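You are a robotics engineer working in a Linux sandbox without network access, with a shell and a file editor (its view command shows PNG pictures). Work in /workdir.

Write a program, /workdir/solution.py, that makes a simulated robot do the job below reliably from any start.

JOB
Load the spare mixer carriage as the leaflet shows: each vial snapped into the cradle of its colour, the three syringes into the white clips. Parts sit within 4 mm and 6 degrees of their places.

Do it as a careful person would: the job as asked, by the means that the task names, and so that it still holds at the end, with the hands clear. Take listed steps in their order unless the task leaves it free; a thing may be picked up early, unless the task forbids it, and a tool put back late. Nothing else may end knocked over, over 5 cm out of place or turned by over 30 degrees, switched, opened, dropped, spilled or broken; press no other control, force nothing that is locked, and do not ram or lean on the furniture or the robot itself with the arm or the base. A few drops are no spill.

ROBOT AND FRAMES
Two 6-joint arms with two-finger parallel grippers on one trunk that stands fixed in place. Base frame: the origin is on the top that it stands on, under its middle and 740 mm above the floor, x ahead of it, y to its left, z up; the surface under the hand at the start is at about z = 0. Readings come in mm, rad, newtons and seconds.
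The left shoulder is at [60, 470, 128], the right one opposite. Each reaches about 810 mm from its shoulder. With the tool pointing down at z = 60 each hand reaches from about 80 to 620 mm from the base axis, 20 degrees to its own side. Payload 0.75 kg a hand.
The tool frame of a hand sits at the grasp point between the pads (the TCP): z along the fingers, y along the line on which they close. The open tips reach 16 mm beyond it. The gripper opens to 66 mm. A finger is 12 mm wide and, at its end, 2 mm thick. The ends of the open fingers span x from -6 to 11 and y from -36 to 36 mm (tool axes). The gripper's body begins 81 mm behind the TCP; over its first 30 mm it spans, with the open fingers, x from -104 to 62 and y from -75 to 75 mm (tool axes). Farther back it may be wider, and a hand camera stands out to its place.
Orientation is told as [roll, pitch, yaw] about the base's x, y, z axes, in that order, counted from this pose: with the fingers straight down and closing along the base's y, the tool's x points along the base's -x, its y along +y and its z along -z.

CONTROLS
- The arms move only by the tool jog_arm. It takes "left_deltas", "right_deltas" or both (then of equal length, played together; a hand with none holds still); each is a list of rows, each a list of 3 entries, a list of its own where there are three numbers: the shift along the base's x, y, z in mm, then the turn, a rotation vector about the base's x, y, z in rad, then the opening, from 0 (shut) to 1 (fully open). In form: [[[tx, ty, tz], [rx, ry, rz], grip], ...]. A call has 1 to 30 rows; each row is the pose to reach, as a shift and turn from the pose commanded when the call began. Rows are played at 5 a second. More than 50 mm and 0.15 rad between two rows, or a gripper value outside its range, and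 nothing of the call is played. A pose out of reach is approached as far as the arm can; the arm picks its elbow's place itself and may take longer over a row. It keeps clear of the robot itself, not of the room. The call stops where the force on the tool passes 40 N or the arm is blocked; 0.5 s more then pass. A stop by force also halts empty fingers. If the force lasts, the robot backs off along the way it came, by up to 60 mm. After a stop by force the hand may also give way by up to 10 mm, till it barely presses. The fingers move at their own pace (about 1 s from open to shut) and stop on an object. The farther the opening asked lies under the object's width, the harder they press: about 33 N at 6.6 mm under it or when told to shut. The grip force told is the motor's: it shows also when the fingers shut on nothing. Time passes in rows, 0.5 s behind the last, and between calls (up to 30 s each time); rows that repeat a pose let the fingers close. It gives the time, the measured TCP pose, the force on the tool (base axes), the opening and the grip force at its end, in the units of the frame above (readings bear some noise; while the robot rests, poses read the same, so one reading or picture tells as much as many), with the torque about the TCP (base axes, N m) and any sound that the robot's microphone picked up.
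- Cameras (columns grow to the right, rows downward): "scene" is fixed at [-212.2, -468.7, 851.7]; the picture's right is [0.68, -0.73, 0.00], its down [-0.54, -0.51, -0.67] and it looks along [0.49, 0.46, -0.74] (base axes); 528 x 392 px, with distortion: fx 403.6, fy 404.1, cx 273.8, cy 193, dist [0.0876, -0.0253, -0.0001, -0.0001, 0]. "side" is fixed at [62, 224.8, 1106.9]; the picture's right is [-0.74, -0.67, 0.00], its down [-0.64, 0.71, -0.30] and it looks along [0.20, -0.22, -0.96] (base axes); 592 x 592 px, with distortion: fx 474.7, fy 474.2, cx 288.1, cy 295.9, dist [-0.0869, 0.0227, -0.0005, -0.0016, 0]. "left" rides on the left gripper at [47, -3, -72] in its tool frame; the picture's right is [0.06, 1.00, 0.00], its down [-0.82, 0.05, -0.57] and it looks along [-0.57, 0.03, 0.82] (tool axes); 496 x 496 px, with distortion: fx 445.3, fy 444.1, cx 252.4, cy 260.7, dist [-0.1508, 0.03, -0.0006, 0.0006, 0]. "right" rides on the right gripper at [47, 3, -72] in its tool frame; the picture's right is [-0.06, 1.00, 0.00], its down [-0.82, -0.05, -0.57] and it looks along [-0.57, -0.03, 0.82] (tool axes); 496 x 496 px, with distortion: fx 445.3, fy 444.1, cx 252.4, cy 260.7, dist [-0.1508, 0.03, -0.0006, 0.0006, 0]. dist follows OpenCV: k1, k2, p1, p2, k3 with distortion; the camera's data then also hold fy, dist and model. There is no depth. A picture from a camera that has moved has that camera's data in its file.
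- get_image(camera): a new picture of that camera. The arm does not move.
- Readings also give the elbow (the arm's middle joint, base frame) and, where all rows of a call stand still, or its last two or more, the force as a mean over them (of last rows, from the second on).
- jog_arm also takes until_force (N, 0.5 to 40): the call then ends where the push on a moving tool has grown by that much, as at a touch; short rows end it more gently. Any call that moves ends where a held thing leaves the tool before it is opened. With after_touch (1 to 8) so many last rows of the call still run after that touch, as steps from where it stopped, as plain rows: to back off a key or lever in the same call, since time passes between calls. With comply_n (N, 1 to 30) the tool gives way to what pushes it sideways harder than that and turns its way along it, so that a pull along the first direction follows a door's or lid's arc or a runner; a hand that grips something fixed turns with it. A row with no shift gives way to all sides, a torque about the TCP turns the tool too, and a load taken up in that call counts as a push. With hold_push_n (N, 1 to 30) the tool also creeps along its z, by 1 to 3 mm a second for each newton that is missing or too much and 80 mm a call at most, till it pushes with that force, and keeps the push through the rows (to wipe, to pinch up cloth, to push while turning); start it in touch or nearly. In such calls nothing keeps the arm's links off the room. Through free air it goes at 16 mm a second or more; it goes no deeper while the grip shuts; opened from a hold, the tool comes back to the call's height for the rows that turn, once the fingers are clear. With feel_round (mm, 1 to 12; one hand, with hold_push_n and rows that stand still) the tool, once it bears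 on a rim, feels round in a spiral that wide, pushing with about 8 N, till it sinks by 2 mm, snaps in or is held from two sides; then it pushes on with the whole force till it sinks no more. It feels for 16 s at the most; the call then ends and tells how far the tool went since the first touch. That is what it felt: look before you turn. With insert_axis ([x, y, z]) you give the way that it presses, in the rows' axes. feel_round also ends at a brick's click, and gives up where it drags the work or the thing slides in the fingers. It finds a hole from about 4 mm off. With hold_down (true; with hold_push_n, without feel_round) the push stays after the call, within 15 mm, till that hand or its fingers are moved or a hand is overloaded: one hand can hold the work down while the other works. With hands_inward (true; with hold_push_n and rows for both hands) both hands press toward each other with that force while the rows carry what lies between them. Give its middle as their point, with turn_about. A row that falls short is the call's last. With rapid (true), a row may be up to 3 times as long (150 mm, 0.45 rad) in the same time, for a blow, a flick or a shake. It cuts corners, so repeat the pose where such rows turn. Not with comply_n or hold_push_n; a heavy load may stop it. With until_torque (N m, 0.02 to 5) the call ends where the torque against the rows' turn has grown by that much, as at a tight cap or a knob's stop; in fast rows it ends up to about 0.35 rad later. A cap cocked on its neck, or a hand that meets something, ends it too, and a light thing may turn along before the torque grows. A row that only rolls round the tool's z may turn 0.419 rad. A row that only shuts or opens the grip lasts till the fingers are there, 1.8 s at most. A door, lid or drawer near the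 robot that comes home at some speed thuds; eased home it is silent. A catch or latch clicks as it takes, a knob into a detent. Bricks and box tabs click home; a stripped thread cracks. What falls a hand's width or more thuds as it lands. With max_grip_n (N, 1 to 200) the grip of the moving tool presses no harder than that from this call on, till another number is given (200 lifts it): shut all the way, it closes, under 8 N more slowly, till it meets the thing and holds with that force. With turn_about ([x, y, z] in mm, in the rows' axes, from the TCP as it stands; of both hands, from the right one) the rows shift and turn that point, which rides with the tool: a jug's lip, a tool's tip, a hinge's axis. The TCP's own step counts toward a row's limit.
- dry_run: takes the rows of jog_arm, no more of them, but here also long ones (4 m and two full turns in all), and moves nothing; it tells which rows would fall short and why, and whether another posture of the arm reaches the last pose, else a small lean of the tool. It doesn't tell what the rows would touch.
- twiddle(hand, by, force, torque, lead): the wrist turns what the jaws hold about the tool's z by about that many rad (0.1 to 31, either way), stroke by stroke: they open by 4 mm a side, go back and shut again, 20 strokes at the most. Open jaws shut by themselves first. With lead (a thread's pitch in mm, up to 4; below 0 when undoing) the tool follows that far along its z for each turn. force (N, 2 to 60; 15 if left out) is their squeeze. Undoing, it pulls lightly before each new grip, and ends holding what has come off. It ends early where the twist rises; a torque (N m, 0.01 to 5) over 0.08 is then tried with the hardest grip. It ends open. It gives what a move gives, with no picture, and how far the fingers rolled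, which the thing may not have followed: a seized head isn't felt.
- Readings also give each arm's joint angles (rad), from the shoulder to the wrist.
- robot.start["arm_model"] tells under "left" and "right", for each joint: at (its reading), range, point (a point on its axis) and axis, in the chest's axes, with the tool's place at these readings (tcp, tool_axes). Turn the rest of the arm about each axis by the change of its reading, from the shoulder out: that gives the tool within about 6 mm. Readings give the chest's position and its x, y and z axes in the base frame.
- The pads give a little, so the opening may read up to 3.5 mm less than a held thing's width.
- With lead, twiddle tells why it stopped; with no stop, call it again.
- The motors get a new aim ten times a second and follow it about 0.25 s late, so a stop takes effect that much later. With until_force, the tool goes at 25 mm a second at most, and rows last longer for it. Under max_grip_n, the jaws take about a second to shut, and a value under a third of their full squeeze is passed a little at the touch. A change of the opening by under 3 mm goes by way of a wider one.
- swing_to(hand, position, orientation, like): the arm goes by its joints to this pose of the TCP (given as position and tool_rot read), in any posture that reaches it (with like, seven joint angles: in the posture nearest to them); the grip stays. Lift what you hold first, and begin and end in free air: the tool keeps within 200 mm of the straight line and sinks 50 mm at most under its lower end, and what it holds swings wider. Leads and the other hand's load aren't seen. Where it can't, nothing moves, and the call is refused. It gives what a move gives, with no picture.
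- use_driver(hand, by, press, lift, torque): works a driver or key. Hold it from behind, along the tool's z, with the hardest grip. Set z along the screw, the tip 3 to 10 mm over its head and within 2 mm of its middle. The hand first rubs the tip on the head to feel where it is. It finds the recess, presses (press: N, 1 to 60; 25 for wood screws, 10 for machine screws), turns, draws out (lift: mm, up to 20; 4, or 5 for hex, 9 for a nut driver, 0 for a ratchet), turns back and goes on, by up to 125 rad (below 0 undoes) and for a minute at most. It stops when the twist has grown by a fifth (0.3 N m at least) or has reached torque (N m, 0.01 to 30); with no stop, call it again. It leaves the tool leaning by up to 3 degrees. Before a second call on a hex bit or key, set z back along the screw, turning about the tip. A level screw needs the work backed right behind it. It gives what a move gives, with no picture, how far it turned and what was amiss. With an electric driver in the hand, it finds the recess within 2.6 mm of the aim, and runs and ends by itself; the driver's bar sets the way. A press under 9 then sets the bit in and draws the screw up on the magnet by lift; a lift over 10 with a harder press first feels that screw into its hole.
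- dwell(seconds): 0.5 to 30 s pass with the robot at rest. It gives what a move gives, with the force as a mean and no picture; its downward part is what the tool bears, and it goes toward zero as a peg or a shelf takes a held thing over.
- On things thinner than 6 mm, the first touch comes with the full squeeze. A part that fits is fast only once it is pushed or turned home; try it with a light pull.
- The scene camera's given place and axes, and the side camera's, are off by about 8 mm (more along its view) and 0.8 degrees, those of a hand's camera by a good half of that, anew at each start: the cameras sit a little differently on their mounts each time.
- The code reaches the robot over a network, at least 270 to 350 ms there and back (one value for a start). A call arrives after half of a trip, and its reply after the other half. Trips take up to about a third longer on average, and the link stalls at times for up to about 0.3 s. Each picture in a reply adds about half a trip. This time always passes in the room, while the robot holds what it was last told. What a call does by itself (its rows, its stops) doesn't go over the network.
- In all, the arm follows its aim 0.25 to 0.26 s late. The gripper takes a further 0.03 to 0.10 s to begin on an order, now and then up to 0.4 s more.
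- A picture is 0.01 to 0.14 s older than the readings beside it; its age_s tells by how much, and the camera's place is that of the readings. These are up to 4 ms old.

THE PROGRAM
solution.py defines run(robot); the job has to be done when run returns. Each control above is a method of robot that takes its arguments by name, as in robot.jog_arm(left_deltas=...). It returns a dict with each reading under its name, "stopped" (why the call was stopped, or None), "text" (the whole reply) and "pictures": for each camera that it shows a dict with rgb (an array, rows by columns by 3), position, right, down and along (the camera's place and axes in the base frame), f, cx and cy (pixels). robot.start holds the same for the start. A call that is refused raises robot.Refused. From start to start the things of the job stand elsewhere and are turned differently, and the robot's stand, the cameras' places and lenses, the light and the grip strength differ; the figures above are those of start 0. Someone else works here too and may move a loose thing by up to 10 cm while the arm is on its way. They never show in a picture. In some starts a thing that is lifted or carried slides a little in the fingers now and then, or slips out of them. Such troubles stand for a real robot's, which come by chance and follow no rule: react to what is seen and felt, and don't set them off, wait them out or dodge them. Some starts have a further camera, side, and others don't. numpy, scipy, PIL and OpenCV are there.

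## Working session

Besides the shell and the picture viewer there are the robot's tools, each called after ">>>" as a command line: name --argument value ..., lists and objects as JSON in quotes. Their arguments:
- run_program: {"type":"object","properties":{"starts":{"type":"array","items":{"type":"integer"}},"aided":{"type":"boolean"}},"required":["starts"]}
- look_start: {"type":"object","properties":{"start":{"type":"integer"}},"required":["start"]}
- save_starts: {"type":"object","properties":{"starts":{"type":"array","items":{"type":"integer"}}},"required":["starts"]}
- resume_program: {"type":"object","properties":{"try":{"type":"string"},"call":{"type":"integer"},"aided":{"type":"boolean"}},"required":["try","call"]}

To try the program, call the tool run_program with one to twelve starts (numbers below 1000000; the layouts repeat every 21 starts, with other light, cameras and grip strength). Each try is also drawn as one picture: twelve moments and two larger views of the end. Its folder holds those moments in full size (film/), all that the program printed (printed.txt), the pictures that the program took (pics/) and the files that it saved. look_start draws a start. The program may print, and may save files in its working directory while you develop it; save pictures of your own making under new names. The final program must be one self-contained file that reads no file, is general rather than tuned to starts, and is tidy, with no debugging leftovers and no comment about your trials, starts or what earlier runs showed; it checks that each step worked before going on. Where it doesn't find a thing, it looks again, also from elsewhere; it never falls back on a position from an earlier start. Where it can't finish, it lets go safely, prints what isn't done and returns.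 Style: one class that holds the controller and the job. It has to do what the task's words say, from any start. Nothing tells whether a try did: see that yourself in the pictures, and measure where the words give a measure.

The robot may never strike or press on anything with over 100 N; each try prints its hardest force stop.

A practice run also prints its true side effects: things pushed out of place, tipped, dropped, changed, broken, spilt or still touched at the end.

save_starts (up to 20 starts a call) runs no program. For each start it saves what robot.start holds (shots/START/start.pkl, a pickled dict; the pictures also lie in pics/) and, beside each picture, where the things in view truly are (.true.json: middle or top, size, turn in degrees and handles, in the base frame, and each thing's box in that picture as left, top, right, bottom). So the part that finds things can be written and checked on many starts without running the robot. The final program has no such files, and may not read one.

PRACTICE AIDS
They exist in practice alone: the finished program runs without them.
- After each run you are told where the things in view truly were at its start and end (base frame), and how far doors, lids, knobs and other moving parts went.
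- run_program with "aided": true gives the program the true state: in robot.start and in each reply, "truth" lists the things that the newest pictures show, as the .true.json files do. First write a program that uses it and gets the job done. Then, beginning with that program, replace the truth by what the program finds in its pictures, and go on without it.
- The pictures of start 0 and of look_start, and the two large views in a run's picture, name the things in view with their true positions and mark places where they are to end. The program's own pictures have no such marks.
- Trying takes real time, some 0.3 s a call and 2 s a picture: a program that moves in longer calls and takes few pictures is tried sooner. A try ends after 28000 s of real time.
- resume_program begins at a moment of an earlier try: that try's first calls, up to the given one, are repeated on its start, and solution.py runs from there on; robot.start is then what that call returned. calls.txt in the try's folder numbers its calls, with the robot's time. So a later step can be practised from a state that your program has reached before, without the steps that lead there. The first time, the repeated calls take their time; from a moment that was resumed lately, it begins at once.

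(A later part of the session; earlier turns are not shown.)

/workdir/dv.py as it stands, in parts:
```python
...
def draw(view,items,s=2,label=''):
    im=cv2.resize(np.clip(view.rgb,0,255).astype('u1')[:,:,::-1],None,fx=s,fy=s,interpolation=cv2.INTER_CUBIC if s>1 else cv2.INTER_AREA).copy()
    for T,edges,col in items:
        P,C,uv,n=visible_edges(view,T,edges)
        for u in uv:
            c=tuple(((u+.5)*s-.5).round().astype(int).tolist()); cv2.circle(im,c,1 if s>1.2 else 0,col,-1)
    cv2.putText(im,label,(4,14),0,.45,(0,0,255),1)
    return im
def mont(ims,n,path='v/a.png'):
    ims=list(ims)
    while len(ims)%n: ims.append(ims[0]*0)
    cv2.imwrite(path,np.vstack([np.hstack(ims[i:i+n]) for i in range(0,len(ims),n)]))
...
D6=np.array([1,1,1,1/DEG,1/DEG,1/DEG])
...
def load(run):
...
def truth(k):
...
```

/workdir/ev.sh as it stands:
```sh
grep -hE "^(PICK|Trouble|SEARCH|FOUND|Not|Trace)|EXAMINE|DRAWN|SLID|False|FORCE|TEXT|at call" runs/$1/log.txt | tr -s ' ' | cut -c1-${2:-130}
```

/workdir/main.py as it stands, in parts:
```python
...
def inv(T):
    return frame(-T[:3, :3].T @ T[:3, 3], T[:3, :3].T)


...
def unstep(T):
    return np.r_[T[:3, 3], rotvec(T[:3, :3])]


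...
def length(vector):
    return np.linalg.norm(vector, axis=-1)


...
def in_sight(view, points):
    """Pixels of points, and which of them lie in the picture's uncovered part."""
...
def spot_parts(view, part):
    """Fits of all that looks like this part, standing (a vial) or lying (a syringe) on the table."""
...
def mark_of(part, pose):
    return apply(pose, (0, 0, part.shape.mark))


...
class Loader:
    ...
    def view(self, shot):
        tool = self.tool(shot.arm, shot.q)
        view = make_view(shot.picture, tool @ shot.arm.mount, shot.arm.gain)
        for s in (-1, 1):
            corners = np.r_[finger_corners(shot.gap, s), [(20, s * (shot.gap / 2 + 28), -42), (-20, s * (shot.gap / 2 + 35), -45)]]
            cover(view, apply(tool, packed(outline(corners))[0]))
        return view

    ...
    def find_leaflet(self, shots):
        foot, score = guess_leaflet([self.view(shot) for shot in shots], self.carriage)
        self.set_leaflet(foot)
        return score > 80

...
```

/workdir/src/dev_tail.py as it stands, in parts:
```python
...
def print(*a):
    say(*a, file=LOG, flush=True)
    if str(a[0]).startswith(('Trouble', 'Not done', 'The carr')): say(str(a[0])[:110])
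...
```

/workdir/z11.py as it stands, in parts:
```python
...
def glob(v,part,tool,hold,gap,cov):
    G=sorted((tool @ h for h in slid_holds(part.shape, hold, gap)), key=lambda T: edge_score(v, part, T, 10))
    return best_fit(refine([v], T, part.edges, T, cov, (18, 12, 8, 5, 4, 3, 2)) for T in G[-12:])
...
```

>>> run_program --starts '[7,8,10,11,12,13,14,15,16,17,18,25]'

```text
start 7: the program ran to its end; ended at 1040 s after 406 calls; force stops 0; side effects: none; picture: runs/013_start7/film.png
truly, at the start (base frame, mm): green-capped vial middle [161.0, 176.0, 55.0], turned -44.0 degrees; yellow-capped vial middle [336.0, 368.0, 55.0], turned -97.0 degrees; red-capped vial middle [476.0, 146.0, 55.0], turned 17.0 degrees; blue-capped vial middle [302.0, 442.0, 55.0], turned -108.0 degrees; diluent syringe middle [260.0, -278.0, 9.0], turned -75.0 degrees; diluent syringe middle [436.0, -313.0, 9.0], turned -112.0 degrees; diluent syringe middle [285.0, -410.0, 9.0], turned -77.0 degrees; carriage third clip right jaw middle [303.0, -224.0, 68.0], turned to -0.0 degrees (shut 0.0, open 14.0); carriage third clip left jaw middle [303.0, -204.0, 68.0], turned to -0.0 degrees (shut 0.0, open 14.0); carriage second clip right jaw middle [303.0, -174.0, 68.0], turned to -0.0 degrees (shut 0.0, open 14.0); carriage second clip left jaw middle [303.0, -154.0, 68.0], turned to -0.0 degrees (shut 0.0, open 14.0); carriage first clip right jaw middle [303.0, -124.0, 68.0], turned to -0.0 degrees (shut 0.0, open 14.0); carriage first clip left jaw middle [303.0, -104.0, 68.0], turned to -0.0 degrees (shut 0.0, open 14.0); blue cradle right clip middle [366.0, -75.0, 82.0], turned to -0.0 degrees (shut 0.0, open 14.0); blue cradle left clip middle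 [366.0, -21.0, 82.0], turned to -0.0 degrees (shut 0.0, open 14.0); red cradle right clip middle [366.0, 2.0, 82.0], turned to -0.0 degrees (shut 0.0, open 14.0)
truly, at the end (base frame, mm): green-capped vial middle [327.0, 183.0, 75.0], turned 90.0 degrees; yellow-capped vial middle [327.0, 106.0, 74.0], turned 90.0 degrees; red-capped vial middle [326.0, 29.0, 74.0], turned -90.0 degrees; blue-capped vial middle [326.0, -48.0, 74.0], turned 90.0 degrees; diluent syringe middle [334.0, -214.0, 71.0], turned -90.0 degrees; diluent syringe middle [335.0, -114.0, 71.0], turned -90.0 degrees; diluent syringe middle [334.0, -164.0, 71.0], turned -90.0 degrees; carriage third clip right jaw middle [303.0, -224.0, 68.0], turned to -0.0 degrees (shut 0.0, open 14.0); carriage third clip left jaw middle [303.0, -204.0, 68.0], turned to -0.0 degrees (shut 0.0, open 14.0); green cradle left clip middle [366.0, 210.0, 82.0], turned to -0.0 degrees (shut 0.0, open 14.0)
truly, parts that move: carriage third clip right jaw turns from 0 (shut) to 14 (open) degrees: -0 at the start, -0 to 1.9 on the way, -0 at the end; carriage third clip left jaw turns from 0 (shut) to 14 (open) degrees: -0 at the start, -0 to 1 on the way, -0 at the end; carriage second clip right jaw turns from 0 (shut) to 14 (open) degrees: -0 at the start, -0 to 1.2 on the way, -0 at the end; carriage second clip left jaw turns from 0 (shut) to 14 (open) degrees: -0 at the start, -0 to -0 on the way, -0 at the end; carriage first clip right jaw turns from 0 (shut) to 14 (open) degrees: -0 at the start, -0 to 0.4 on the way, -0 at the end; carriage first clip left jaw turns from 0 (shut) to 14 (open) degrees: -0 at the start, -0 to -0 on the way, -0 at the end; blue cradle right clip turns from 0 (shut) to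 14 (open) degrees: -0 at the start, -0 to 4 on the way, -0 at the end; blue cradle left clip turns from 0 (shut) to 14 (open) degrees: -0 at the start, -0 to 6.1 on the way, -0 at the end
Trouble: the left arm was stopped in row 9 (left hand): the held thing left the tool; the commanded pose is no
Trouble: the right arm does not reach that far
The carriage is loaded.

start 8: the simulator could not run this start; take another

start 10: the program ran to its end; ended at 849 s after 334 calls; force stops 0; side effects: none; picture: runs/013_start10/film.png
truly, at the start (base frame, mm): green-capped vial middle [292.0, 203.0, 55.0], turned 154.0 degrees; yellow-capped vial middle [281.0, 324.0, 55.0], turned -72.0 degrees; red-capped vial middle [627.0, 311.0, 55.0], turned -136.0 degrees; blue-capped vial middle [375.0, 221.0, 55.0], turned 29.0 degrees; diluent syringe middle [313.0, -337.0, 9.0], turned -101.0 degrees; diluent syringe middle [449.0, -407.0, 9.0], turned -82.0 degrees; diluent syringe middle [387.0, -503.0, 9.0], turned -92.0 degrees; yellow cradle left clip middle [416.0, 83.0, 82.0], turned to -0.0 degrees (shut 0.0, open 14.0); yellow cradle right clip middle [416.0, 29.0, 82.0], turned to -0.0 degrees (shut 0.0, open 14.0); green cradle right clip middle [416.0, 106.0, 82.0], turned to -0.0 degrees (shut 0.0, open 14.0); red cradle left clip middle [416.0, 6.0, 82.0], turned to -0.0 degrees (shut 0.0, open 14.0); carriage first clip right jaw middle [353.0, -174.0, 68.0], turned to -0.0 degrees (shut 0.0, open 14.0); carriage second clip left jaw middle [353.0, -204.0, 68.0], turned to -0.0 degrees (shut 0.0, open 14.0); carriage first clip left jaw middle [353.0, -154.0, 68.0], turned to -0.0 degrees (shut 0.0, open 14.0); carriage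 second clip right jaw middle [353.0, -224.0, 68.0], turned to -0.0 degrees (shut 0.0, open 14.0); carriage third clip left jaw middle [353.0, -254.0, 68.0], turned to -0.0 degrees (shut 0.0, open 14.0)
truly, at the end (base frame, mm): green-capped vial middle [377.0, 133.0, 75.0], turned -90.0 degrees; yellow-capped vial middle [377.0, 56.0, 74.0], turned 90.0 degrees; red-capped vial middle [376.0, -21.0, 74.0], turned -90.0 degrees; blue-capped vial middle [377.0, -98.0, 74.0], turned -90.0 degrees; diluent syringe middle [384.0, -264.0, 71.0], turned -90.0 degrees; diluent syringe middle [385.0, -164.0, 71.0], turned -90.0 degrees; diluent syringe middle [385.0, -214.0, 71.0], turned -90.0 degrees; carriage third clip left jaw middle [353.0, -254.0, 68.0], turned to -0.0 degrees (shut 0.0, open 14.0); carriage second clip left jaw middle [353.0, -204.0, 68.0], turned to -0.0 degrees (shut 0.0, open 14.0)
truly, parts that move: yellow cradle left clip turns from 0 (shut) to 14 (open) degrees: -0 at the start, -0 to 4.8 on the way, -0 at the end; yellow cradle right clip turns from 0 (shut) to 14 (open) degrees: -0 at the start, -0 to 3.7 on the way, -0 at the end; green cradle right clip turns from 0 (shut) to 14 (open) degrees: -0 at the start, -0 to 6.4 on the way, -0 at the end; red cradle left clip turns from 0 (shut) to 14 (open) degrees: -0 at the start, -0 to 3.7 on the way, -0 at the end; carriage first clip right jaw turns from 0 (shut) to 14 (open) degrees: -0 at the start, -0 to 3.4 on the way, -0 at the end; carriage second clip left jaw turns from 0 (shut) to 14 (open) degrees: -0 at the start, -0 to 0.3 on the way, -0 at the end; carriage first clip left jaw turns from 0 (shut) to 14 (open) degrees: -0 at the start, -0 to 0.1 on the way, -0 at the end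; carriage second clip right jaw turns from 0 (shut) to 14 (open) degrees: -0 at the start, -0 to 2.6 on the way, -0 at the end
The carriage is loaded.

start 11: the program ran to its end; ended at 886 s after 346 calls; force stops 0; side effects: none; picture: runs/013_start11/film.png
truly, at the start (base frame, mm): green-capped vial middle [242.0, 335.0, 55.0], turned -110.0 degrees; yellow-capped vial middle [507.0, 197.0, 55.0], turned -96.0 degrees; red-capped vial middle [495.0, 75.0, 55.0], turned 23.0 degrees; blue-capped vial middle [278.0, -44.0, 55.0], turned 129.0 degrees; diluent syringe middle [348.0, -263.0, 9.0], turned -79.0 degrees; diluent syringe middle [331.0, -348.0, 9.0], turned -104.0 degrees; diluent syringe middle [374.0, -464.0, 9.0], turned -83.0 degrees; yellow cradle right clip middle [416.0, 79.0, 82.0], turned to -0.0 degrees (shut 0.0, open 14.0); red cradle left clip middle [416.0, 56.0, 82.0], turned to -0.0 degrees (shut 0.0, open 14.0); yellow cradle left clip middle [416.0, 133.0, 82.0], turned to -0.0 degrees (shut 0.0, open 14.0); carriage second clip right jaw middle [353.0, -174.0, 68.0], turned to -0.0 degrees (shut 0.0, open 14.0); carriage second clip left jaw middle [353.0, -154.0, 68.0], turned to -0.0 degrees (shut 0.0, open 14.0); carriage third clip left jaw middle [353.0, -204.0, 68.0], turned to -0.0 degrees (shut 0.0, open 14.0); green cradle right clip middle [416.0, 156.0, 82.0], turned to -0.0 degrees (shut 0.0, open 14.0); carriage first clip right jaw middle [353.0, -124.0, 68.0], turned to -0.0 degrees (shut 0.0, open 14.0); carriage third clip right jaw middle [353.0, -224.0, 68.0], turned to -0.0 degrees (shut 0.0, open 14.0)
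truly, at the end (base frame, mm): green-capped vial middle [377.0, 183.0, 75.0], turned 90.0 degrees; yellow-capped vial middle [377.0, 106.0, 74.0], turned -90.0 degrees; red-capped vial middle [377.0, 29.0, 74.0], turned -90.0 degrees; blue-capped vial middle [377.0, -48.0, 74.0], turned -90.0 degrees; diluent syringe middle [385.0, -214.0, 71.0], turned -90.0 degrees; diluent syringe middle [384.0, -114.0, 71.0], turned -90.0 degrees; diluent syringe middle [385.0, -164.0, 71.0], turned -90.0 degrees; carriage third clip left jaw middle [353.0, -204.0, 68.0], turned to -0.0 degrees (shut 0.0, open 14.0); green cradle left clip middle [416.0, 210.0, 82.0], turned to -0.0 degrees (shut 0.0, open 14.0)
truly, parts that move: yellow cradle right clip turns from 0 (shut) to 14 (open) degrees: -0 at the start, -0 to 6.9 on the way, -0 at the end; red cradle left clip turns from 0 (shut) to 14 (open) degrees: -0 at the start, -0 to 6 on the way, -0 at the end; yellow cradle left clip turns from 0 (shut) to 14 (open) degrees: -0 at the start, -0 to 5.5 on the way, -0 at the end; carriage second clip right jaw turns from 0 (shut) to 14 (open) degrees: -0 at the start, -0 to 0.6 on the way, -0 at the end; carriage second clip left jaw turns from 0 (shut) to 14 (open) degrees: -0 at the start, -0 to 0.2 on the way, -0 at the end; carriage third clip left jaw turns from 0 (shut) to 14 (open) degrees: -0 at the start, -0 to 3.2 on the way, -0 at the end; green cradle right clip turns from 0 (shut) to 14 (open) degrees: -0 at the start, -0 to 4.2 on the way, -0 at the end; carriage first clip right jaw turns from 0 (shut) to 14 (open) degrees: -0 at the start, -0 to 0.7 on the way, -0 at the end
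The carriage is loaded.

start 12: the simulator could not run this start; take another

start 13: the simulator could not run this start; take another

start 14: the program ran to its end; ended at 3466 s after 1389 calls; force stops 0; side effects: none; picture: runs/013_start14/film.png
truly, at the start (base frame, mm): green-capped vial middle [465.0, 486.0, 55.0], turned 62.0 degrees; yellow-capped vial middle [465.0, 41.0, 55.0], turned -69.0 degrees; red-capped vial middle [358.0, 337.0, 55.0], turned 169.0 degrees; blue-capped vial middle [526.0, 238.0, 55.0], turned 113.0 degrees; diluent syringe middle [480.0, -116.0, 9.0], turned -53.0 degrees; diluent syringe middle [315.0, -276.0, 9.0], turned -71.0 degrees; diluent syringe middle [487.0, -336.0, 9.0], turned -114.0 degrees; carriage first clip right jaw middle [353.0, -74.0, 68.0], turned to -0.0 degrees (shut 0.0, open 14.0); carriage first clip left jaw middle [353.0, -54.0, 68.0], turned to -0.0 degrees (shut 0.0, open 14.0); carriage second clip left jaw middle [353.0, -104.0, 68.0], turned to -0.0 degrees (shut 0.0, open 14.0); carriage second clip right jaw middle [353.0, -124.0, 68.0], turned to -0.0 degrees (shut 0.0, open 14.0); carriage third clip left jaw middle [353.0, -154.0, 68.0], turned to -0.0 degrees (shut 0.0, open 14.0); yellow cradle left clip middle [416.0, 183.0, 82.0], turned to -0.0 degrees (shut 0.0, open 14.0); green cradle right clip middle [416.0, 206.0, 82.0], turned to -0.0 degrees (shut 0.0, open 14.0); blue cradle right clip middle [416.0, -25.0, 82.0], turned to -0.0 degrees (shut 0.0, open 14.0); carriage third clip right jaw middle [353.0, -174.0, 68.0], turned to -0.0 degrees (shut 0.0, open 14.0)
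truly, at the end (base frame, mm): green-capped vial middle [465.0, 486.0, 55.0], turned 62.0 degrees; yellow-capped vial middle [465.0, 41.0, 55.0], turned -69.0 degrees; red-capped vial middle [358.0, 337.0, 55.0], turned 169.0 degrees; blue-capped vial middle [526.0, 238.0, 55.0], turned 113.0 degrees; diluent syringe middle [480.0, -116.0, 9.0], turned -53.0 degrees; diluent syringe middle [315.0, -276.0, 9.0], turned -71.0 degrees; diluent syringe middle [487.0, -336.0, 9.0], turned -114.0 degrees; green cradle left clip middle [416.0, 260.0, 82.0], turned to -0.0 degrees (shut 0.0, open 14.0)
truly, parts that move: carriage first clip right jaw turns from 0 (shut) to 14 (open) degrees: -0 at the start, -0 to -0 on the way, -0 at the end; carriage first clip left jaw turns from 0 (shut) to 14 (open) degrees: -0 at the start, -0 to -0 on the way, -0 at the end; carriage second clip left jaw turns from 0 (shut) to 14 (open) degrees: -0 at the start, -0 to -0 on the way, -0 at the end; carriage second clip right jaw turns from 0 (shut) to 14 (open) degrees: -0 at the start, -0 to -0 on the way, -0 at the end; carriage third clip left jaw turns from 0 (shut) to 14 (open) degrees: -0 at the start, -0 to -0 on the way, -0 at the end; yellow cradle left clip turns from 0 (shut) to 14 (open) degrees: -0 at the start, -0 to -0 on the way, -0 at the end; green cradle right clip turns from 0 (shut) to 14 (open) degrees: -0 at the start, -0 to -0 on the way, -0 at the end; blue cradle right clip turns from 0 (shut) to 14 (open) degrees: -0 at the start, -0 to -0 on the way, -0 at the end
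Trouble: the syringe was not found
Trouble: the syringe was not found
Trouble: the syringe was not found
Trouble: the syringe was not found
Trouble: the syringe was not found
Trouble: the syringe was not found
  try: super().jog(arm, aims)
         ~~~~~~~~~~~^^^^^^^^^^^
  File "solution.py", line 814, in jog
    reply = self.read(self.robot.jog_arm(**{arm.name + "_deltas": rows}))
                      ~~~~~~~~~~~~~~~~~~^^^^^^^^^^^^^^^^^^^^^^^^^^^^^^^^
           ~~~~~~~~~~~~^^
Refused: row 1 steps farther than a row can; nothing moved

Trouble: row 1 steps farther than a row can; nothing moved
Trouble: the syringe was not found
Trouble: the syringe was not found
Trouble: the right arm did not arrive
Trouble: giving up
Not done, not in place: green vial, yellow vial, red vial, blue vial, syringe, syringe, syringe.

start 15: the program did not end by itself; ended at 93 s after 47 calls; force stops 0; side effects: none; picture: runs/013_start15/film.png
truly, at the start (base frame, mm): green-capped vial middle [566.0, 407.0, 55.0], turned -67.0 degrees; yellow-capped vial middle [459.0, 245.0, 55.0], turned 61.0 degrees; red-capped vial middle [462.0, 156.0, 55.0], turned -7.0 degrees; blue-capped vial middle [201.0, 260.0, 55.0], turned 75.0 degrees; diluent syringe middle [497.0, -297.0, 9.0], turned -81.0 degrees; diluent syringe middle [295.0, -335.0, 9.0], turned -67.0 degrees; diluent syringe middle [516.0, -426.0, 9.0], turned -54.0 degrees; carriage second clip right jaw middle [353.0, -224.0, 68.0], turned to -0.0 degrees (shut 0.0, open 14.0); carriage second clip left jaw middle [353.0, -204.0, 68.0], turned to -0.0 degrees (shut 0.0, open 14.0); carriage third clip left jaw middle [353.0, -254.0, 68.0], turned to -0.0 degrees (shut 0.0, open 14.0);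 carriage third clip right jaw middle [353.0, -274.0, 68.0], turned to -0.0 degrees (shut 0.0, open 14.0); carriage first clip right jaw middle [353.0, -174.0, 68.0], turned to -0.0 degrees (shut 0.0, open 14.0); carriage first clip left jaw middle [353.0, -154.0, 68.0], turned to -0.0 degrees (shut 0.0, open 14.0); blue cradle right clip middle [416.0, -125.0, 82.0], turned to -0.0 degrees (shut 0.0, open 14.0); blue cradle left clip middle [416.0, -71.0, 82.0], turned to -0.0 degrees (shut 0.0, open 14.0); red cradle right clip middle [416.0, -48.0, 82.0], turned to -0.0 degrees (shut 0.0, open 14.0)
truly, at the end (base frame, mm): green-capped vial middle [566.0, 407.0, 55.0], turned -67.0 degrees; yellow-capped vial middle [459.0, 245.0, 55.0], turned 61.0 degrees; red-capped vial middle [462.0, 156.0, 55.0], turned -7.0 degrees; blue-capped vial middle [201.0, 260.0, 55.0], turned 75.0 degrees; diluent syringe middle [497.0, -297.0, 9.0], turned -81.0 degrees; diluent syringe middle [295.0, -335.0, 9.0], turned -67.0 degrees; diluent syringe middle [516.0, -426.0, 9.0], turned -54.0 degrees; carriage first clip left jaw middle [353.0, -154.0, 68.0], turned to -0.0 degrees (shut 0.0, open 14.0); blue cradle left clip middle [416.0, -71.0, 82.0], turned to -0.0 degrees (shut 0.0, open 14.0); red cradle right clip middle [416.0, -48.0, 82.0], turned to -0.0 degrees (shut 0.0, open 14.0); blue cradle right clip middle [416.0, -125.0, 82.0], turned to -0.0 degrees (shut 0.0, open 14.0); carriage first clip right jaw middle [353.0, -174.0, 68.0], turned to -0.0 degrees (shut 0.0, open 14.0); red cradle left clip middle [416.0, 6.0, 82.0], turned to -0.0 degrees (shut 0.0, open 14.0); yellow cradle right clip middle [416.0, 29.0, 82.0], turned to -0.0 degrees (shut 0.0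, open 14.0); carriage second clip left jaw middle [353.0, -204.0, 68.0], turned to -0.0 degrees (shut 0.0, open 14.0); carriage second clip right jaw middle [353.0, -224.0, 68.0], turned to -0.0 degrees (shut 0.0, open 14.0)
truly, parts that move: carriage second clip right jaw turns from 0 (shut) to 14 (open) degrees: -0 at the start, -0 to -0 on the way, -0 at the end; carriage second clip left jaw turns from 0 (shut) to 14 (open) degrees: -0 at the start, -0 to -0 on the way, -0 at the end; carriage third clip left jaw turns from 0 (shut) to 14 (open) degrees: -0 at the start, -0 to -0 on the way, -0 at the end; carriage third clip right jaw turns from 0 (shut) to 14 (open) degrees: -0 at the start, -0 to -0 on the way, -0 at the end; carriage first clip right jaw turns from 0 (shut) to 14 (open) degrees: -0 at the start, -0 to -0 on the way, -0 at the end; carriage first clip left jaw turns from 0 (shut) to 14 (open) degrees: -0 at the start, -0 to -0 on the way, -0 at the end; blue cradle right clip turns from 0 (shut) to 14 (open) degrees: -0 at the start, -0 to -0 on the way, -0 at the end; blue cradle left clip turns from 0 (shut) to 14 (open) degrees: -0 at the start, -0 to -0 on the way, -0 at the end

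start 16: the program ran to its end; ended at 773 s after 315 calls; force stops 0; side effects: none; picture: runs/013_start16/film.png
truly, at the start (base frame, mm): green-capped vial middle [494.0, 186.0, 55.0], turned -143.0 degrees; yellow-capped vial middle [205.0, -1.0, 55.0], turned -99.0 degrees; red-capped vial middle [292.0, 225.0, 55.0], turned -141.0 degrees; blue-capped vial middle [212.0, 101.0, 55.0], turned 116.0 degrees; diluent syringe middle [209.0, -368.0, 9.0], turned -110.0 degrees; diluent syringe middle [433.0, -444.0, 9.0], turned -113.0 degrees; diluent syringe middle [254.0, -472.0, 9.0], turned -95.0 degrees; yellow cradle left clip middle [366.0, 33.0, 82.0], turned to -0.0 degrees (shut 0.0, open 14.0); green cradle right clip middle [366.0, 56.0, 82.0], turned to -0.0 degrees (shut 0.0, open 14.0); yellow cradle right clip middle [366.0, -21.0, 82.0], turned to -0.0 degrees (shut 0.0, open 14.0); red cradle left clip middle [366.0, -44.0, 82.0], turned to -0.0 degrees (shut 0.0, open 14.0); green cradle left clip middle [366.0, 110.0, 82.0], turned to -0.0 degrees (shut 0.0, open 14.0); carriage second clip left jaw middle [303.0, -254.0, 68.0], turned to -0.0 degrees (shut 0.0, open 14.0); carriage second clip right jaw middle [303.0, -274.0, 68.0], turned to -0.0 degrees (shut 0.0, open 14.0); carriage first clip right jaw middle [303.0, -224.0, 68.0], turned to -0.0 degrees (shut 0.0, open 14.0); carriage third clip left jaw middle [303.0, -304.0, 68.0], turned to -0.0 degrees (shut 0.0, open 14.0)
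truly, at the end (base frame, mm): green-capped vial middle [327.0, 83.0, 74.0], turned 90.0 degrees; yellow-capped vial middle [327.0, 6.0, 74.0], turned 90.0 degrees; red-capped vial middle [327.0, -71.0, 74.0], turned 90.0 degrees; blue-capped vial middle [327.0, -148.0, 74.0], turned -90.0 degrees; diluent syringe middle [334.0, -264.0, 71.0], turned -90.0 degrees; diluent syringe middle [336.0, -214.0, 71.0], turned -90.0 degrees; diluent syringe middle [335.0, -314.0, 71.0], turned -90.0 degrees; carriage third clip right jaw middle [303.0, -324.0, 68.0], turned to -0.0 degrees (shut 0.0, open 14.0); carriage third clip left jaw middle [303.0, -304.0, 68.0], turned to -0.0 degrees (shut 0.0, open 14.0); carriage second clip right jaw middle [303.0, -274.0, 68.0], turned to -0.0 degrees (shut 0.0, open 14.0); carriage second clip left jaw middle [303.0, -254.0, 68.0], turned to -0.0 degrees (shut 0.0, open 14.0); carriage first clip right jaw middle [303.0, -224.0, 68.0], turned to -0.0 degrees (shut 0.0, open 14.0); carriage first clip left jaw middle [303.0, -204.0, 68.0], turned to -0.0 degrees (shut 0.0, open 14.0)
truly, parts that move: yellow cradle left clip turns from 0 (shut) to 14 (open) degrees: -0 at the start, -0 to 4.3 on the way, -0 at the end; green cradle right clip turns from 0 (shut) to 14 (open) degrees: -0 at the start, -0 to 8.5 on the way, -0 at the end; yellow cradle right clip turns from 0 (shut) to 14 (open) degrees: -0 at the start, -0 to 5 on the way, -0 at the end; red cradle left clip turns from 0 (shut) to 14 (open) degrees: -0 at the start, -0 to -0 on the way, -0 at the end; green cradle left clip turns from 0 (shut) to 14 (open) degrees: -0 at the start, -0 to 3.8 on the way, -0 at the end; carriage second clip left jaw turns from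 0 (shut) to 14 (open) degrees: -0 at the start, -0 to 0.7 on the way, -0 at the end; carriage second clip right jaw turns from 0 (shut) to 14 (open) degrees: -0 at the start, -0 to 1.2 on the way, -0 at the end; carriage first clip right jaw turns from 0 (shut) to 14 (open) degrees: -0 at the start, -0 to 0.2 on the way, -0 at the end
The carriage is loaded.

start 17: the program ran to its end; ended at 778 s after 318 calls; force stops 0; side effects: none; picture: runs/013_start17/film.png
truly, at the start (base frame, mm): green-capped vial middle [428.0, 431.0, 55.0], turned 11.0 degrees; yellow-capped vial middle [500.0, 347.0, 55.0], turned -144.0 degrees; red-capped vial middle [204.0, 422.0, 55.0], turned 87.0 degrees; blue-capped vial middle [277.0, 128.0, 55.0], turned -140.0 degrees; diluent syringe middle [264.0, -151.0, 9.0], turned -117.0 degrees; diluent syringe middle [413.0, -295.0, 9.0], turned -102.0 degrees; diluent syringe middle [366.0, -416.0, 9.0], turned -102.0 degrees; carriage first clip right jaw middle [353.0, -74.0, 68.0], turned to -0.0 degrees (shut 0.0, open 14.0); carriage second clip left jaw middle [353.0, -104.0, 68.0], turned to -0.0 degrees (shut 0.0, open 14.0); carriage first clip left jaw middle [353.0, -54.0, 68.0], turned to -0.0 degrees (shut 0.0, open 14.0); carriage second clip right jaw middle [353.0, -124.0, 68.0], turned to -0.0 degrees (shut 0.0, open 14.0); carriage third clip left jaw middle [353.0, -154.0, 68.0], turned to -0.0 degrees (shut 0.0, open 14.0); carriage third clip right jaw middle [353.0, -174.0, 68.0], turned to -0.0 degrees (shut 0.0, open 14.0); blue cradle right clip middle [416.0, -25.0, 82.0], turned to -0.0 degrees (shut 0.0, open 14.0); green cradle right clip middle [416.0, 206.0, 82.0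], turned to -0.0 degrees (shut 0.0, open 14.0); yellow cradle left clip middle [416.0, 183.0, 82.0], turned to -0.0 degrees (shut 0.0, open 14.0)
truly, at the end (base frame, mm): green-capped vial middle [377.0, 233.0, 75.0], turned -90.0 degrees; yellow-capped vial middle [377.0, 156.0, 74.0], turned 90.0 degrees; red-capped vial middle [377.0, 79.0, 74.0], turned 90.0 degrees; blue-capped vial middle [377.0, 2.0, 74.0], turned 90.0 degrees; diluent syringe middle [385.0, -164.0, 71.0], turned -90.0 degrees; diluent syringe middle [386.0, -114.0, 71.0], turned -90.0 degrees; diluent syringe middle [384.0, -64.0, 71.0], turned -90.0 degrees; green cradle left clip middle [416.0, 260.0, 82.0], turned to -0.0 degrees (shut 0.0, open 14.0)
truly, parts that move: carriage first clip right jaw turns from 0 (shut) to 14 (open) degrees: -0 at the start, -0 to 0.3 on the way, -0 at the end; carriage second clip left jaw turns from 0 (shut) to 14 (open) degrees: -0 at the start, -0 to 0.6 on the way, -0 at the end; carriage first clip left jaw turns from 0 (shut) to 14 (open) degrees: -0 at the start, -0 to 2.5 on the way, -0 at the end; carriage second clip right jaw turns from 0 (shut) to 14 (open) degrees: -0 at the start, -0 to 1.3 on the way, -0 at the end; carriage third clip left jaw turns from 0 (shut) to 14 (open) degrees: -0 at the start, -0 to -0 on the way, -0 at the end; carriage third clip right jaw turns from 0 (shut) to 14 (open) degrees: -0 at the start, -0 to 1.8 on the way, -0 at the end; blue cradle right clip turns from 0 (shut) to 14 (open) degrees: -0 at the start, -0 to 3.5 on the way, -0 at the end; green cradle right clip turns from 0 (shut) to 14 (open) degrees: -0 at the start, -0 to 4.5 on the way, -0 at the end
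The carriage is loaded.

start 18: the simulator could not run this start; take another

start 25: the program ran to its end; ended at 860 s after 348 calls; force stops 0; side effects: none; picture: runs/013_start25/film.png
truly, at the start (base frame, mm): green-capped vial middle [509.0, 300.0, 55.0], turned 53.0 degrees; yellow-capped vial middle [489.0, -117.0, 55.0], turned -96.0 degrees; red-capped vial middle [258.0, 251.0, 55.0], turned 160.0 degrees; blue-capped vial middle [387.0, 397.0, 55.0], turned -105.0 degrees; diluent syringe middle [274.0, -268.0, 9.0], turned -92.0 degrees; diluent syringe middle [358.0, -381.0, 9.0], turned -94.0 degrees; diluent syringe middle [371.0, -483.0, 9.0], turned -91.0 degrees; green cradle right clip middle [416.0, 106.0, 82.0], turned to -0.0 degrees (shut 0.0, open 14.0); carriage first clip right jaw middle [353.0, -174.0, 68.0], turned to -0.0 degrees (shut 0.0, open 14.0); carriage second clip left jaw middle [353.0, -204.0, 68.0], turned to -0.0 degrees (shut 0.0, open 14.0); yellow cradle left clip middle [416.0, 83.0, 82.0], turned to -0.0 degrees (shut 0.0, open 14.0); carriage first clip left jaw middle [353.0, -154.0, 68.0], turned to -0.0 degrees (shut 0.0, open 14.0); green cradle left clip middle [416.0, 160.0, 82.0], turned to -0.0 degrees (shut 0.0, open 14.0); carriage second clip right jaw middle [353.0, -224.0, 68.0], turned to -0.0 degrees (shut 0.0, open 14.0); carriage third clip left jaw middle [353.0, -254.0, 68.0], turned to -0.0 degrees (shut 0.0, open 14.0); yellow cradle right clip middle [416.0, 29.0, 82.0], turned to -0.0 degrees (shut 0.0, open 14.0)
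truly, at the end (base frame, mm): green-capped vial middle [377.0, 133.0, 75.0], turned -90.0 degrees; yellow-capped vial middle [377.0, 56.0, 75.0], turned -90.0 degrees; red-capped vial middle [377.0, -21.0, 74.0], turned -90.0 degrees; blue-capped vial middle [377.0, -98.0, 74.0], turned 90.0 degrees; diluent syringe middle [385.0, -214.0, 71.0], turned -90.0 degrees; diluent syringe middle [385.0, -164.0, 71.0], turned -90.0 degrees; diluent syringe middle [386.0, -264.0, 71.0], turned -90.0 degrees; carriage third clip right jaw middle [353.0, -274.0, 68.0], turned to -0.0 degrees (shut 0.0, open 14.0); carriage second clip right jaw middle [353.0, -224.0, 68.0], turned to -0.0 degrees (shut 0.0, open 14.0)
truly, parts that move: green cradle right clip turns from 0 (shut) to 14 (open) degrees: -0 at the start, -0 to 4.2 on the way, -0 at the end; carriage first clip right jaw turns from 0 (shut) to 14 (open) degrees: -0 at the start, -0 to -0 on the way, -0 at the end; carriage second clip left jaw turns from 0 (shut) to 14 (open) degrees: -0 at the start, -0 to 0.7 on the way, -0 at the end; yellow cradle left clip turns from 0 (shut) to 14 (open) degrees: -0 at the start, -0 to 5.4 on the way, -0 at the end; carriage first clip left jaw turns from 0 (shut) to 14 (open) degrees: -0 at the start, -0 to 0.8 on the way, -0 at the end; green cradle left clip turns from 0 (shut) to 14 (open) degrees: -0 at the start, -0 to 6.8 on the way, -0 at the end; carriage second clip right jaw turns from 0 (shut) to 14 (open) degrees: -0 at the start, -0 to 0.9 on the way, -0 at the end; carriage third clip left jaw turns from 0 (shut) to 14 (open) degrees: -0 at the start, -0 to 1.3 on the way, -0 at the end
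The carriage is loaded.
```

```bash
cd /workdir; ls -d runs/013*; for i in 7 10 11 16 17 25; do echo == $i; ./ev.sh 013_start$i 120 | grep -v "^PICK.* seat "; tail -1 runs/013_start$i/log.txt; done; for i in 8 12 13 15 18; do ls runs/013_start$i; tail -2 runs/013_start$i/log.txt; tail -3 runs/013_start$i/printed.txt; done; ./ev.sh 013_start14 | head -12; free -m
```

```text
runs/013_start10
runs/013_start11
runs/013_start12
runs/013_start13
runs/013_start14
runs/013_start15
runs/013_start16
runs/013_start17
runs/013_start18
runs/013_start25
runs/013_start7
runs/013_start8
== 7
 at call 143 shot 50 [array([474., 148., 257.])]
Trouble: the left arm was stopped in row 9 (left hand): the held thing left the tool; the commanded pose is now the meas
SEARCH red vial
 EXAMINE [497. 131. 58.] True sh 0.47 pt 0.51 su 441
FOUND red vial [498. 129. 51.] [0. 0.01 1. ] roll -0.01
 at call 260 shot 80 [array([ 276., -409., 48.])]
Trouble: the right arm does not reach that far
real s 1191.5007650852203 cpu 92.850903159
== 10
PICK blue vial [373. 223. 55.] left [180. 60.] 24 90 0.0 open 66.0 room 30 70 score -17 call 169 shot 56
real s 1088.9296741485596 cpu 87.38337292
== 11
PICK syringe [ 349. -259. 8.] right [ 405. -380.] 94 0 0 open 40.0 room 18 57 score -22 call 275 shot 80
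 DRAWN [ -8. -13. 2.]
 hold True sh 0.65 pt 0.94 su 42 [ 3.7 0.2 1.8 0. -1. 0. ] SLID seat 170.0
 hold True sh 0.53 pt 0.65 su 136 [ 2.2 0.2 -0. 0.1 -0.7 8.6] SLID seat 51.3
real s 1115.945916891098 cpu 84.090909406
== 16
real s 1077.6699168682098 cpu 81.617476669
== 17
 hold True sh 0.76 pt 0.92 su 171 [ 3.7 0. -6.5 -0.1 -4.3 0. ] SLID seat 44.9
 hold True sh 0.61 pt 0.80 su 173 [ 5.6 -0. 0.1 0. 1.8 0. ] SLID seat 46.8
 hold True sh 0.53 pt 0.69 su 135 [ 3.9 0.1 -0.3 0.1 0.2 5.8] SLID seat 47.4
 DRAWN [-28. 9. 1.]
real s 1075.4216449260712 cpu 85.769026758
== 25
PICK blue vial [386. 396. 55.] left [220. 260.] 24 90 0.0 open 66.0 room 73 68 score -17 call 178 shot 57
 DRAWN [-46. -2. 1.]
real s 1148.1936388015747 cpu 98.054948262
log.txt
pics
printed.txt
solution.py
      right n=4+2 [-0.48 -0.01  0.29  3.17 -1.06  1.8 ] [ 0.17  0.87 -0.04] [ -0.51   2.98 -12.81   0.03  -0.1    0.05]
  leaflet [339.17  -7.43   0.     0.     0.    -7.14]
log.txt
pics
printed.txt
solution.py
      right n=1+2 [-0.43 -6.41  0.26  4.74  8.2  -1.14] [ 0.26 -0.66 -0.14] [ 1.04 -0.28  4.53 -0.38  0.11  0.23]
  leaflet [506.46 -33.93   0.     0.     0.    -1.06]
log.txt
pics
printed.txt
solution.py
      right n=4+2 [ 0.87  0.75 -0.27 -3.52 -1.15  0.68] [0.04 1.51 0.35] [ 1.7   1.05  4.86 -0.15 -0.35 -0.16]
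  leaflet [396.76  10.62   0.     0.     0.    12.14]
calls.txt
film
film.png
log.txt
pics
printed.txt
solution.py
    46 right to [299. -66. 167.] err [ 0.5 -0.   2.7] F [-0.2, -0.4, -0.4] gap 66.2 t 92.7
  shot 20 call 47 right [300. -66. 170.] gap 66.2
log.txt
pics
printed.txt
solution.py
      right n=4+2 [ 0.96  0.31  0.12 -2.91 -1.25  1.65] [-0.27 -0.64 -0.52] [-0.18 -2.39 -3.58 -0.68 -0.65 -0.15]
  leaflet [425.17  -0.54   0.     0.     0.   -10.03]
SEARCH syringe
 at call 216 shot 99 [array([ -7., -651., 266.])]
Trouble: the syringe was not found
SEARCH syringe
 at call 365 shot 168 [array([ -6., -651., 267.])]
Trouble: the syringe was not found
SEARCH syringe
 at call 514 shot 237 [array([ -6., -651., 266.])]
Trouble: the syringe was not found
SEARCH syringe
 EXAMINE [ 241. -300. 19.] False sh 0.52 pt 0.66 su 504
 at call 669 shot 309 [array([ -6., -651., 267.])]
               total        used        free      shared  buff/cache   available
Mem:            3984         330        3702          13         153        3654
Swap:              0           0           0
```

```bash
cd /workdir && (dmesg 2>/dev/null | grep -i -E "oom|killed" | tail -5); cat /sys/fs/cgroup/memory.events 2>/dev/null; python3 - <<'E'
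from dv import *
import resource
M=lambda t: print(t,resource.getrusage(0).ru_maxrss//1024,'MB')
l,S,d=load('013_start14'); M('load')
shots=S[4:20]
l.find_leaflet(shots); M('leaflet')
views=[l.view(s) for s in shots]
for p in l.parts[:5]:
    for v in views: spot_parts(v,p)
M('spot')
print(unstep(d['foot'])*D6, unstep(l.carriage)*D6)
print([(c,P is not None and P[:3,3].round()) for c,P in S[30].parts])
car,TR=truth(14); G=l.carriage@inv(car); P=[G@P for c,P in TR if c=='purple' and P[1,3]>-200][0]; print(P[:3,3],P[:3,2])
part=l.parts[4]; m=mark_of(part,P); ims=[]; c=[]
for s in S[:99]:
    v=l.view(s); u,k=in_sight(v,m[None])
    if k[0]: c.append((length(v.eye-m),s.id))
print(c)
for _,i in sorted(c)[:8]: ims.append(draw(l.view(S[i]),[(P,part.edges,(0,255,0))],.8,str(i)))
mont(ims,4)
E
grep -E "^  cal|n=" runs/013_start12/log.txt
```

```text
load 94 MB
leaflet 319 MB
spot 602 MB
[601.32  51.79   0.     0.     0.     2.1 ] [409.56 232.35   0.     0.     0.    -0.31]
[('green', array([457., 486.,  44.])), ('yellow', array([456.,  41.,  44.])), ('red', array([351., 337.,  44.])), ('blue', array([517., 238.,  44.])), ('purple', array([ 499., -348.,    8.])), ('purple', array([ 329., -268.,    8.])), ('purple', False)]
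[495.35 -99.36   8.5 ] [-0.8 -0.6  0. ]
[(np.float64(574.8623907521136), 8), (np.float64(564.8589897784751), 9), (np.float64(526.3713024261366), 13), (np.float64(523.7504875760096), 14), (np.float64(423.069947683281), 17), (np.float64(423.18837607476814), 18), (np.float64(265.9395581176113), 21), (np.float64(232.733547176692), 22), (np.float64(228.55400363432872), 23), (np.float64(282.1692827247355), 24), (np.float64(451.36484247365723), 33), (np.float64(507.92543719680515), 34), (np.float64(378.3763452162598), 35), (np.float64(561.3578236291527), 37), (np.float64(326.4241926244567), 40), (np.float64(437.9699266134977), 48), (np.float64(379.56139019788907), 49), (np.float64(499.79390549053426), 63)]
  cal [344.87 164.66   0.     0.     0.    -3.91] 
      left n=4+2 [ 3.75 -0.51  0.99  0.12 -0.89  0.18] [-0.25  0.7  -0.56] [-4.64  0.83  1.11  0.06 -0.19 -0.06] 
      right n=1+2 [-0.38 -8.88  1.06  5.38  8.75 -0.99] [ 0.25 -0.7  -0.51] [ 1.04 -0.28  4.54 -0.38  0.11  0.23]
  cal [347.34 166.33   0.     0.     0.    -3.56] 
      left n=5+2 [ 3.36 -0.48  0.97  0.06 -0.91  0.12] [-0.26  0.66 -0.5 ] [-4.62  0.85  1.11  0.07 -0.2  -0.06] 
      right n=1+2 [-0.43 -6.41  0.26  4.74  8.2  -1.14] [ 0.26 -0.66 -0.14] [ 1.04 -0.28  4.53 -0.38  0.11  0.23]
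```

View /workdir/v/a.png

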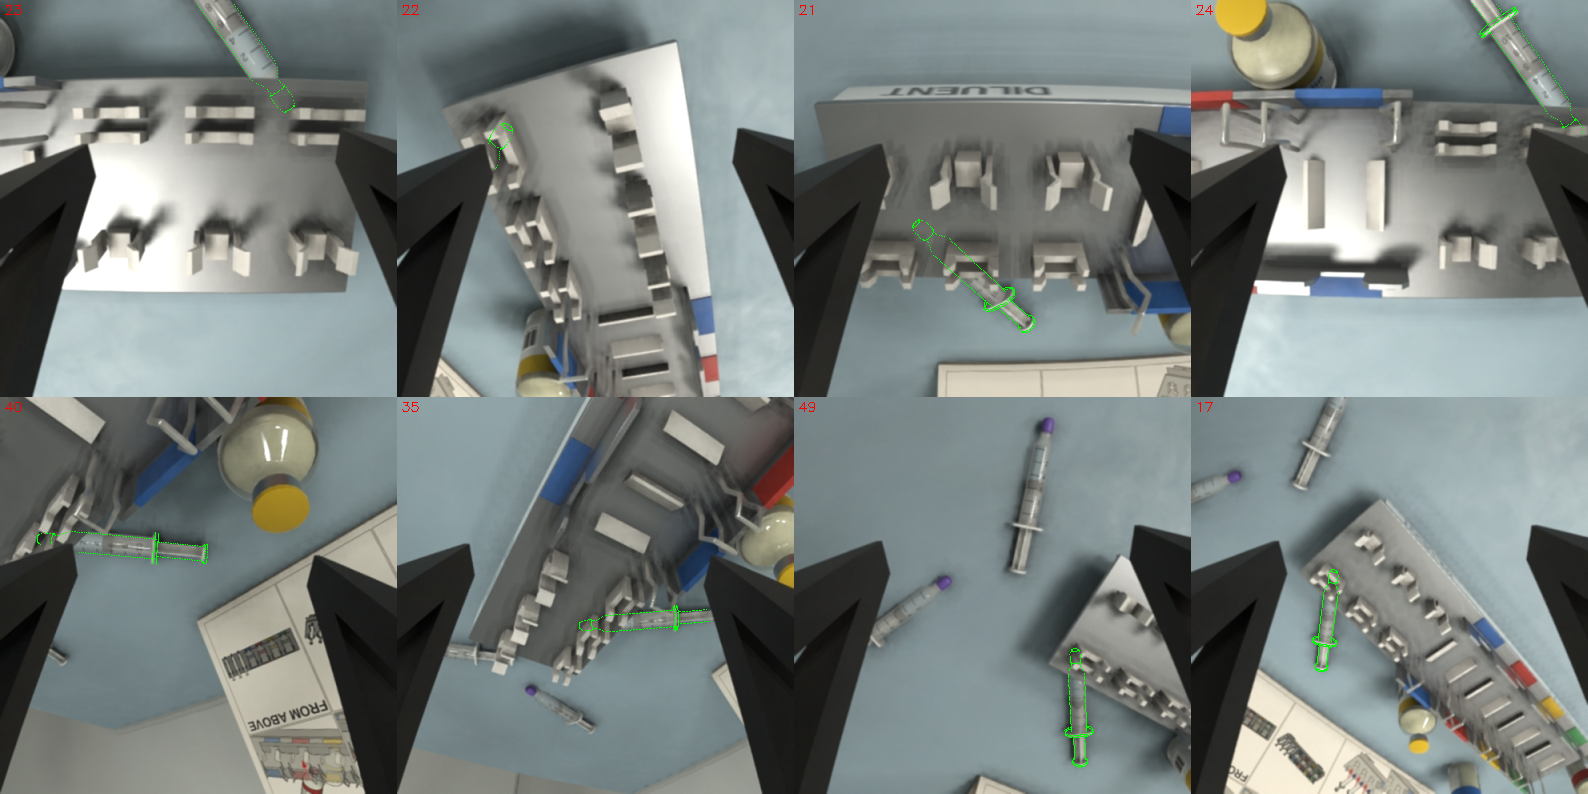

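```bash
cd /workdir && ls runs/013_start12/pics | head -8; cat runs/013_start12/pics/$(ls runs/013_start12/pics | grep json | tail -1) | tr -d ' \n' | cut -c1-600; python3 - <<'E'
from dv import *
fs=sorted(f for f in glob.glob('runs/013_start12/pics/*t.png') if '/000_' not in f)
print(len(fs),truth(12)[0][:3,3])
mont([cv2.resize(cv2.imread(f),None,fx=.45,fy=.45,interpolation=cv2.INTER_AREA) for f in fs[4:20]],8)
E
grep -A2 -m2 "^  cal" runs/013_start*/log.txt runs/011_start*/log.txt | grep -o "start[0-9]*\|n=[0-9]*" | uniq | tr '\n' ' ' | sed 's/start/\nstart/g' | awk '{a[$1]=a[$1] " " $2} END {for (k in a) print k,a[k]}'
```

```text
000_left.json
000_left.png
000_right.json
000_right.png
000_scene.json
000_scene.png
000_side.json
000_side.png
{"position":[373.9,-433.7,388.9],"right":[-0.0383,0.9992,-0.0063],"down":[0.8654,0.0363,0.5],"along":[0.4998,0.0137,-0.8661],"f":445.3,"cx":252.4,"cy":260.7,"fy":444.1,"dist":[-0.1508,0.03,-0.0006,0.0006,0],"model":"radial","age_s":0.024}
20 [366. 183.   0.]
start15  n=4 n=4 n=5 n=6
  
start25  n=4 n=4 n=4 n=6
start16  n=3 n=4 n=4 n=6
start1  n=4 n=4 n=4 n=7
start17  n=5 n=3 n=6 n=6
start2  n=4 n=3 n=5 n=5
start18  n=5 n=1 n=6 n=4
start3  n=4 n=4 n=4 n=6
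start4  n=4 n=3 n=4 n=6
start5  n=4 n=3 n=6 n=6
start6  n=5 n=3 n=6 n=5
start7  n=4 n=4 n=5 n=6
start10  n=4 n=4 n=5 n=6
start8  n=2 n=2 n=4 n=4
start11  n=5 n=3 n=6 n=6
start12  n=4 n=1 n=5 n=1
start13  n=4 n=3 n=5 n=4
start14  n=5 n=1 n=6 n=3
```

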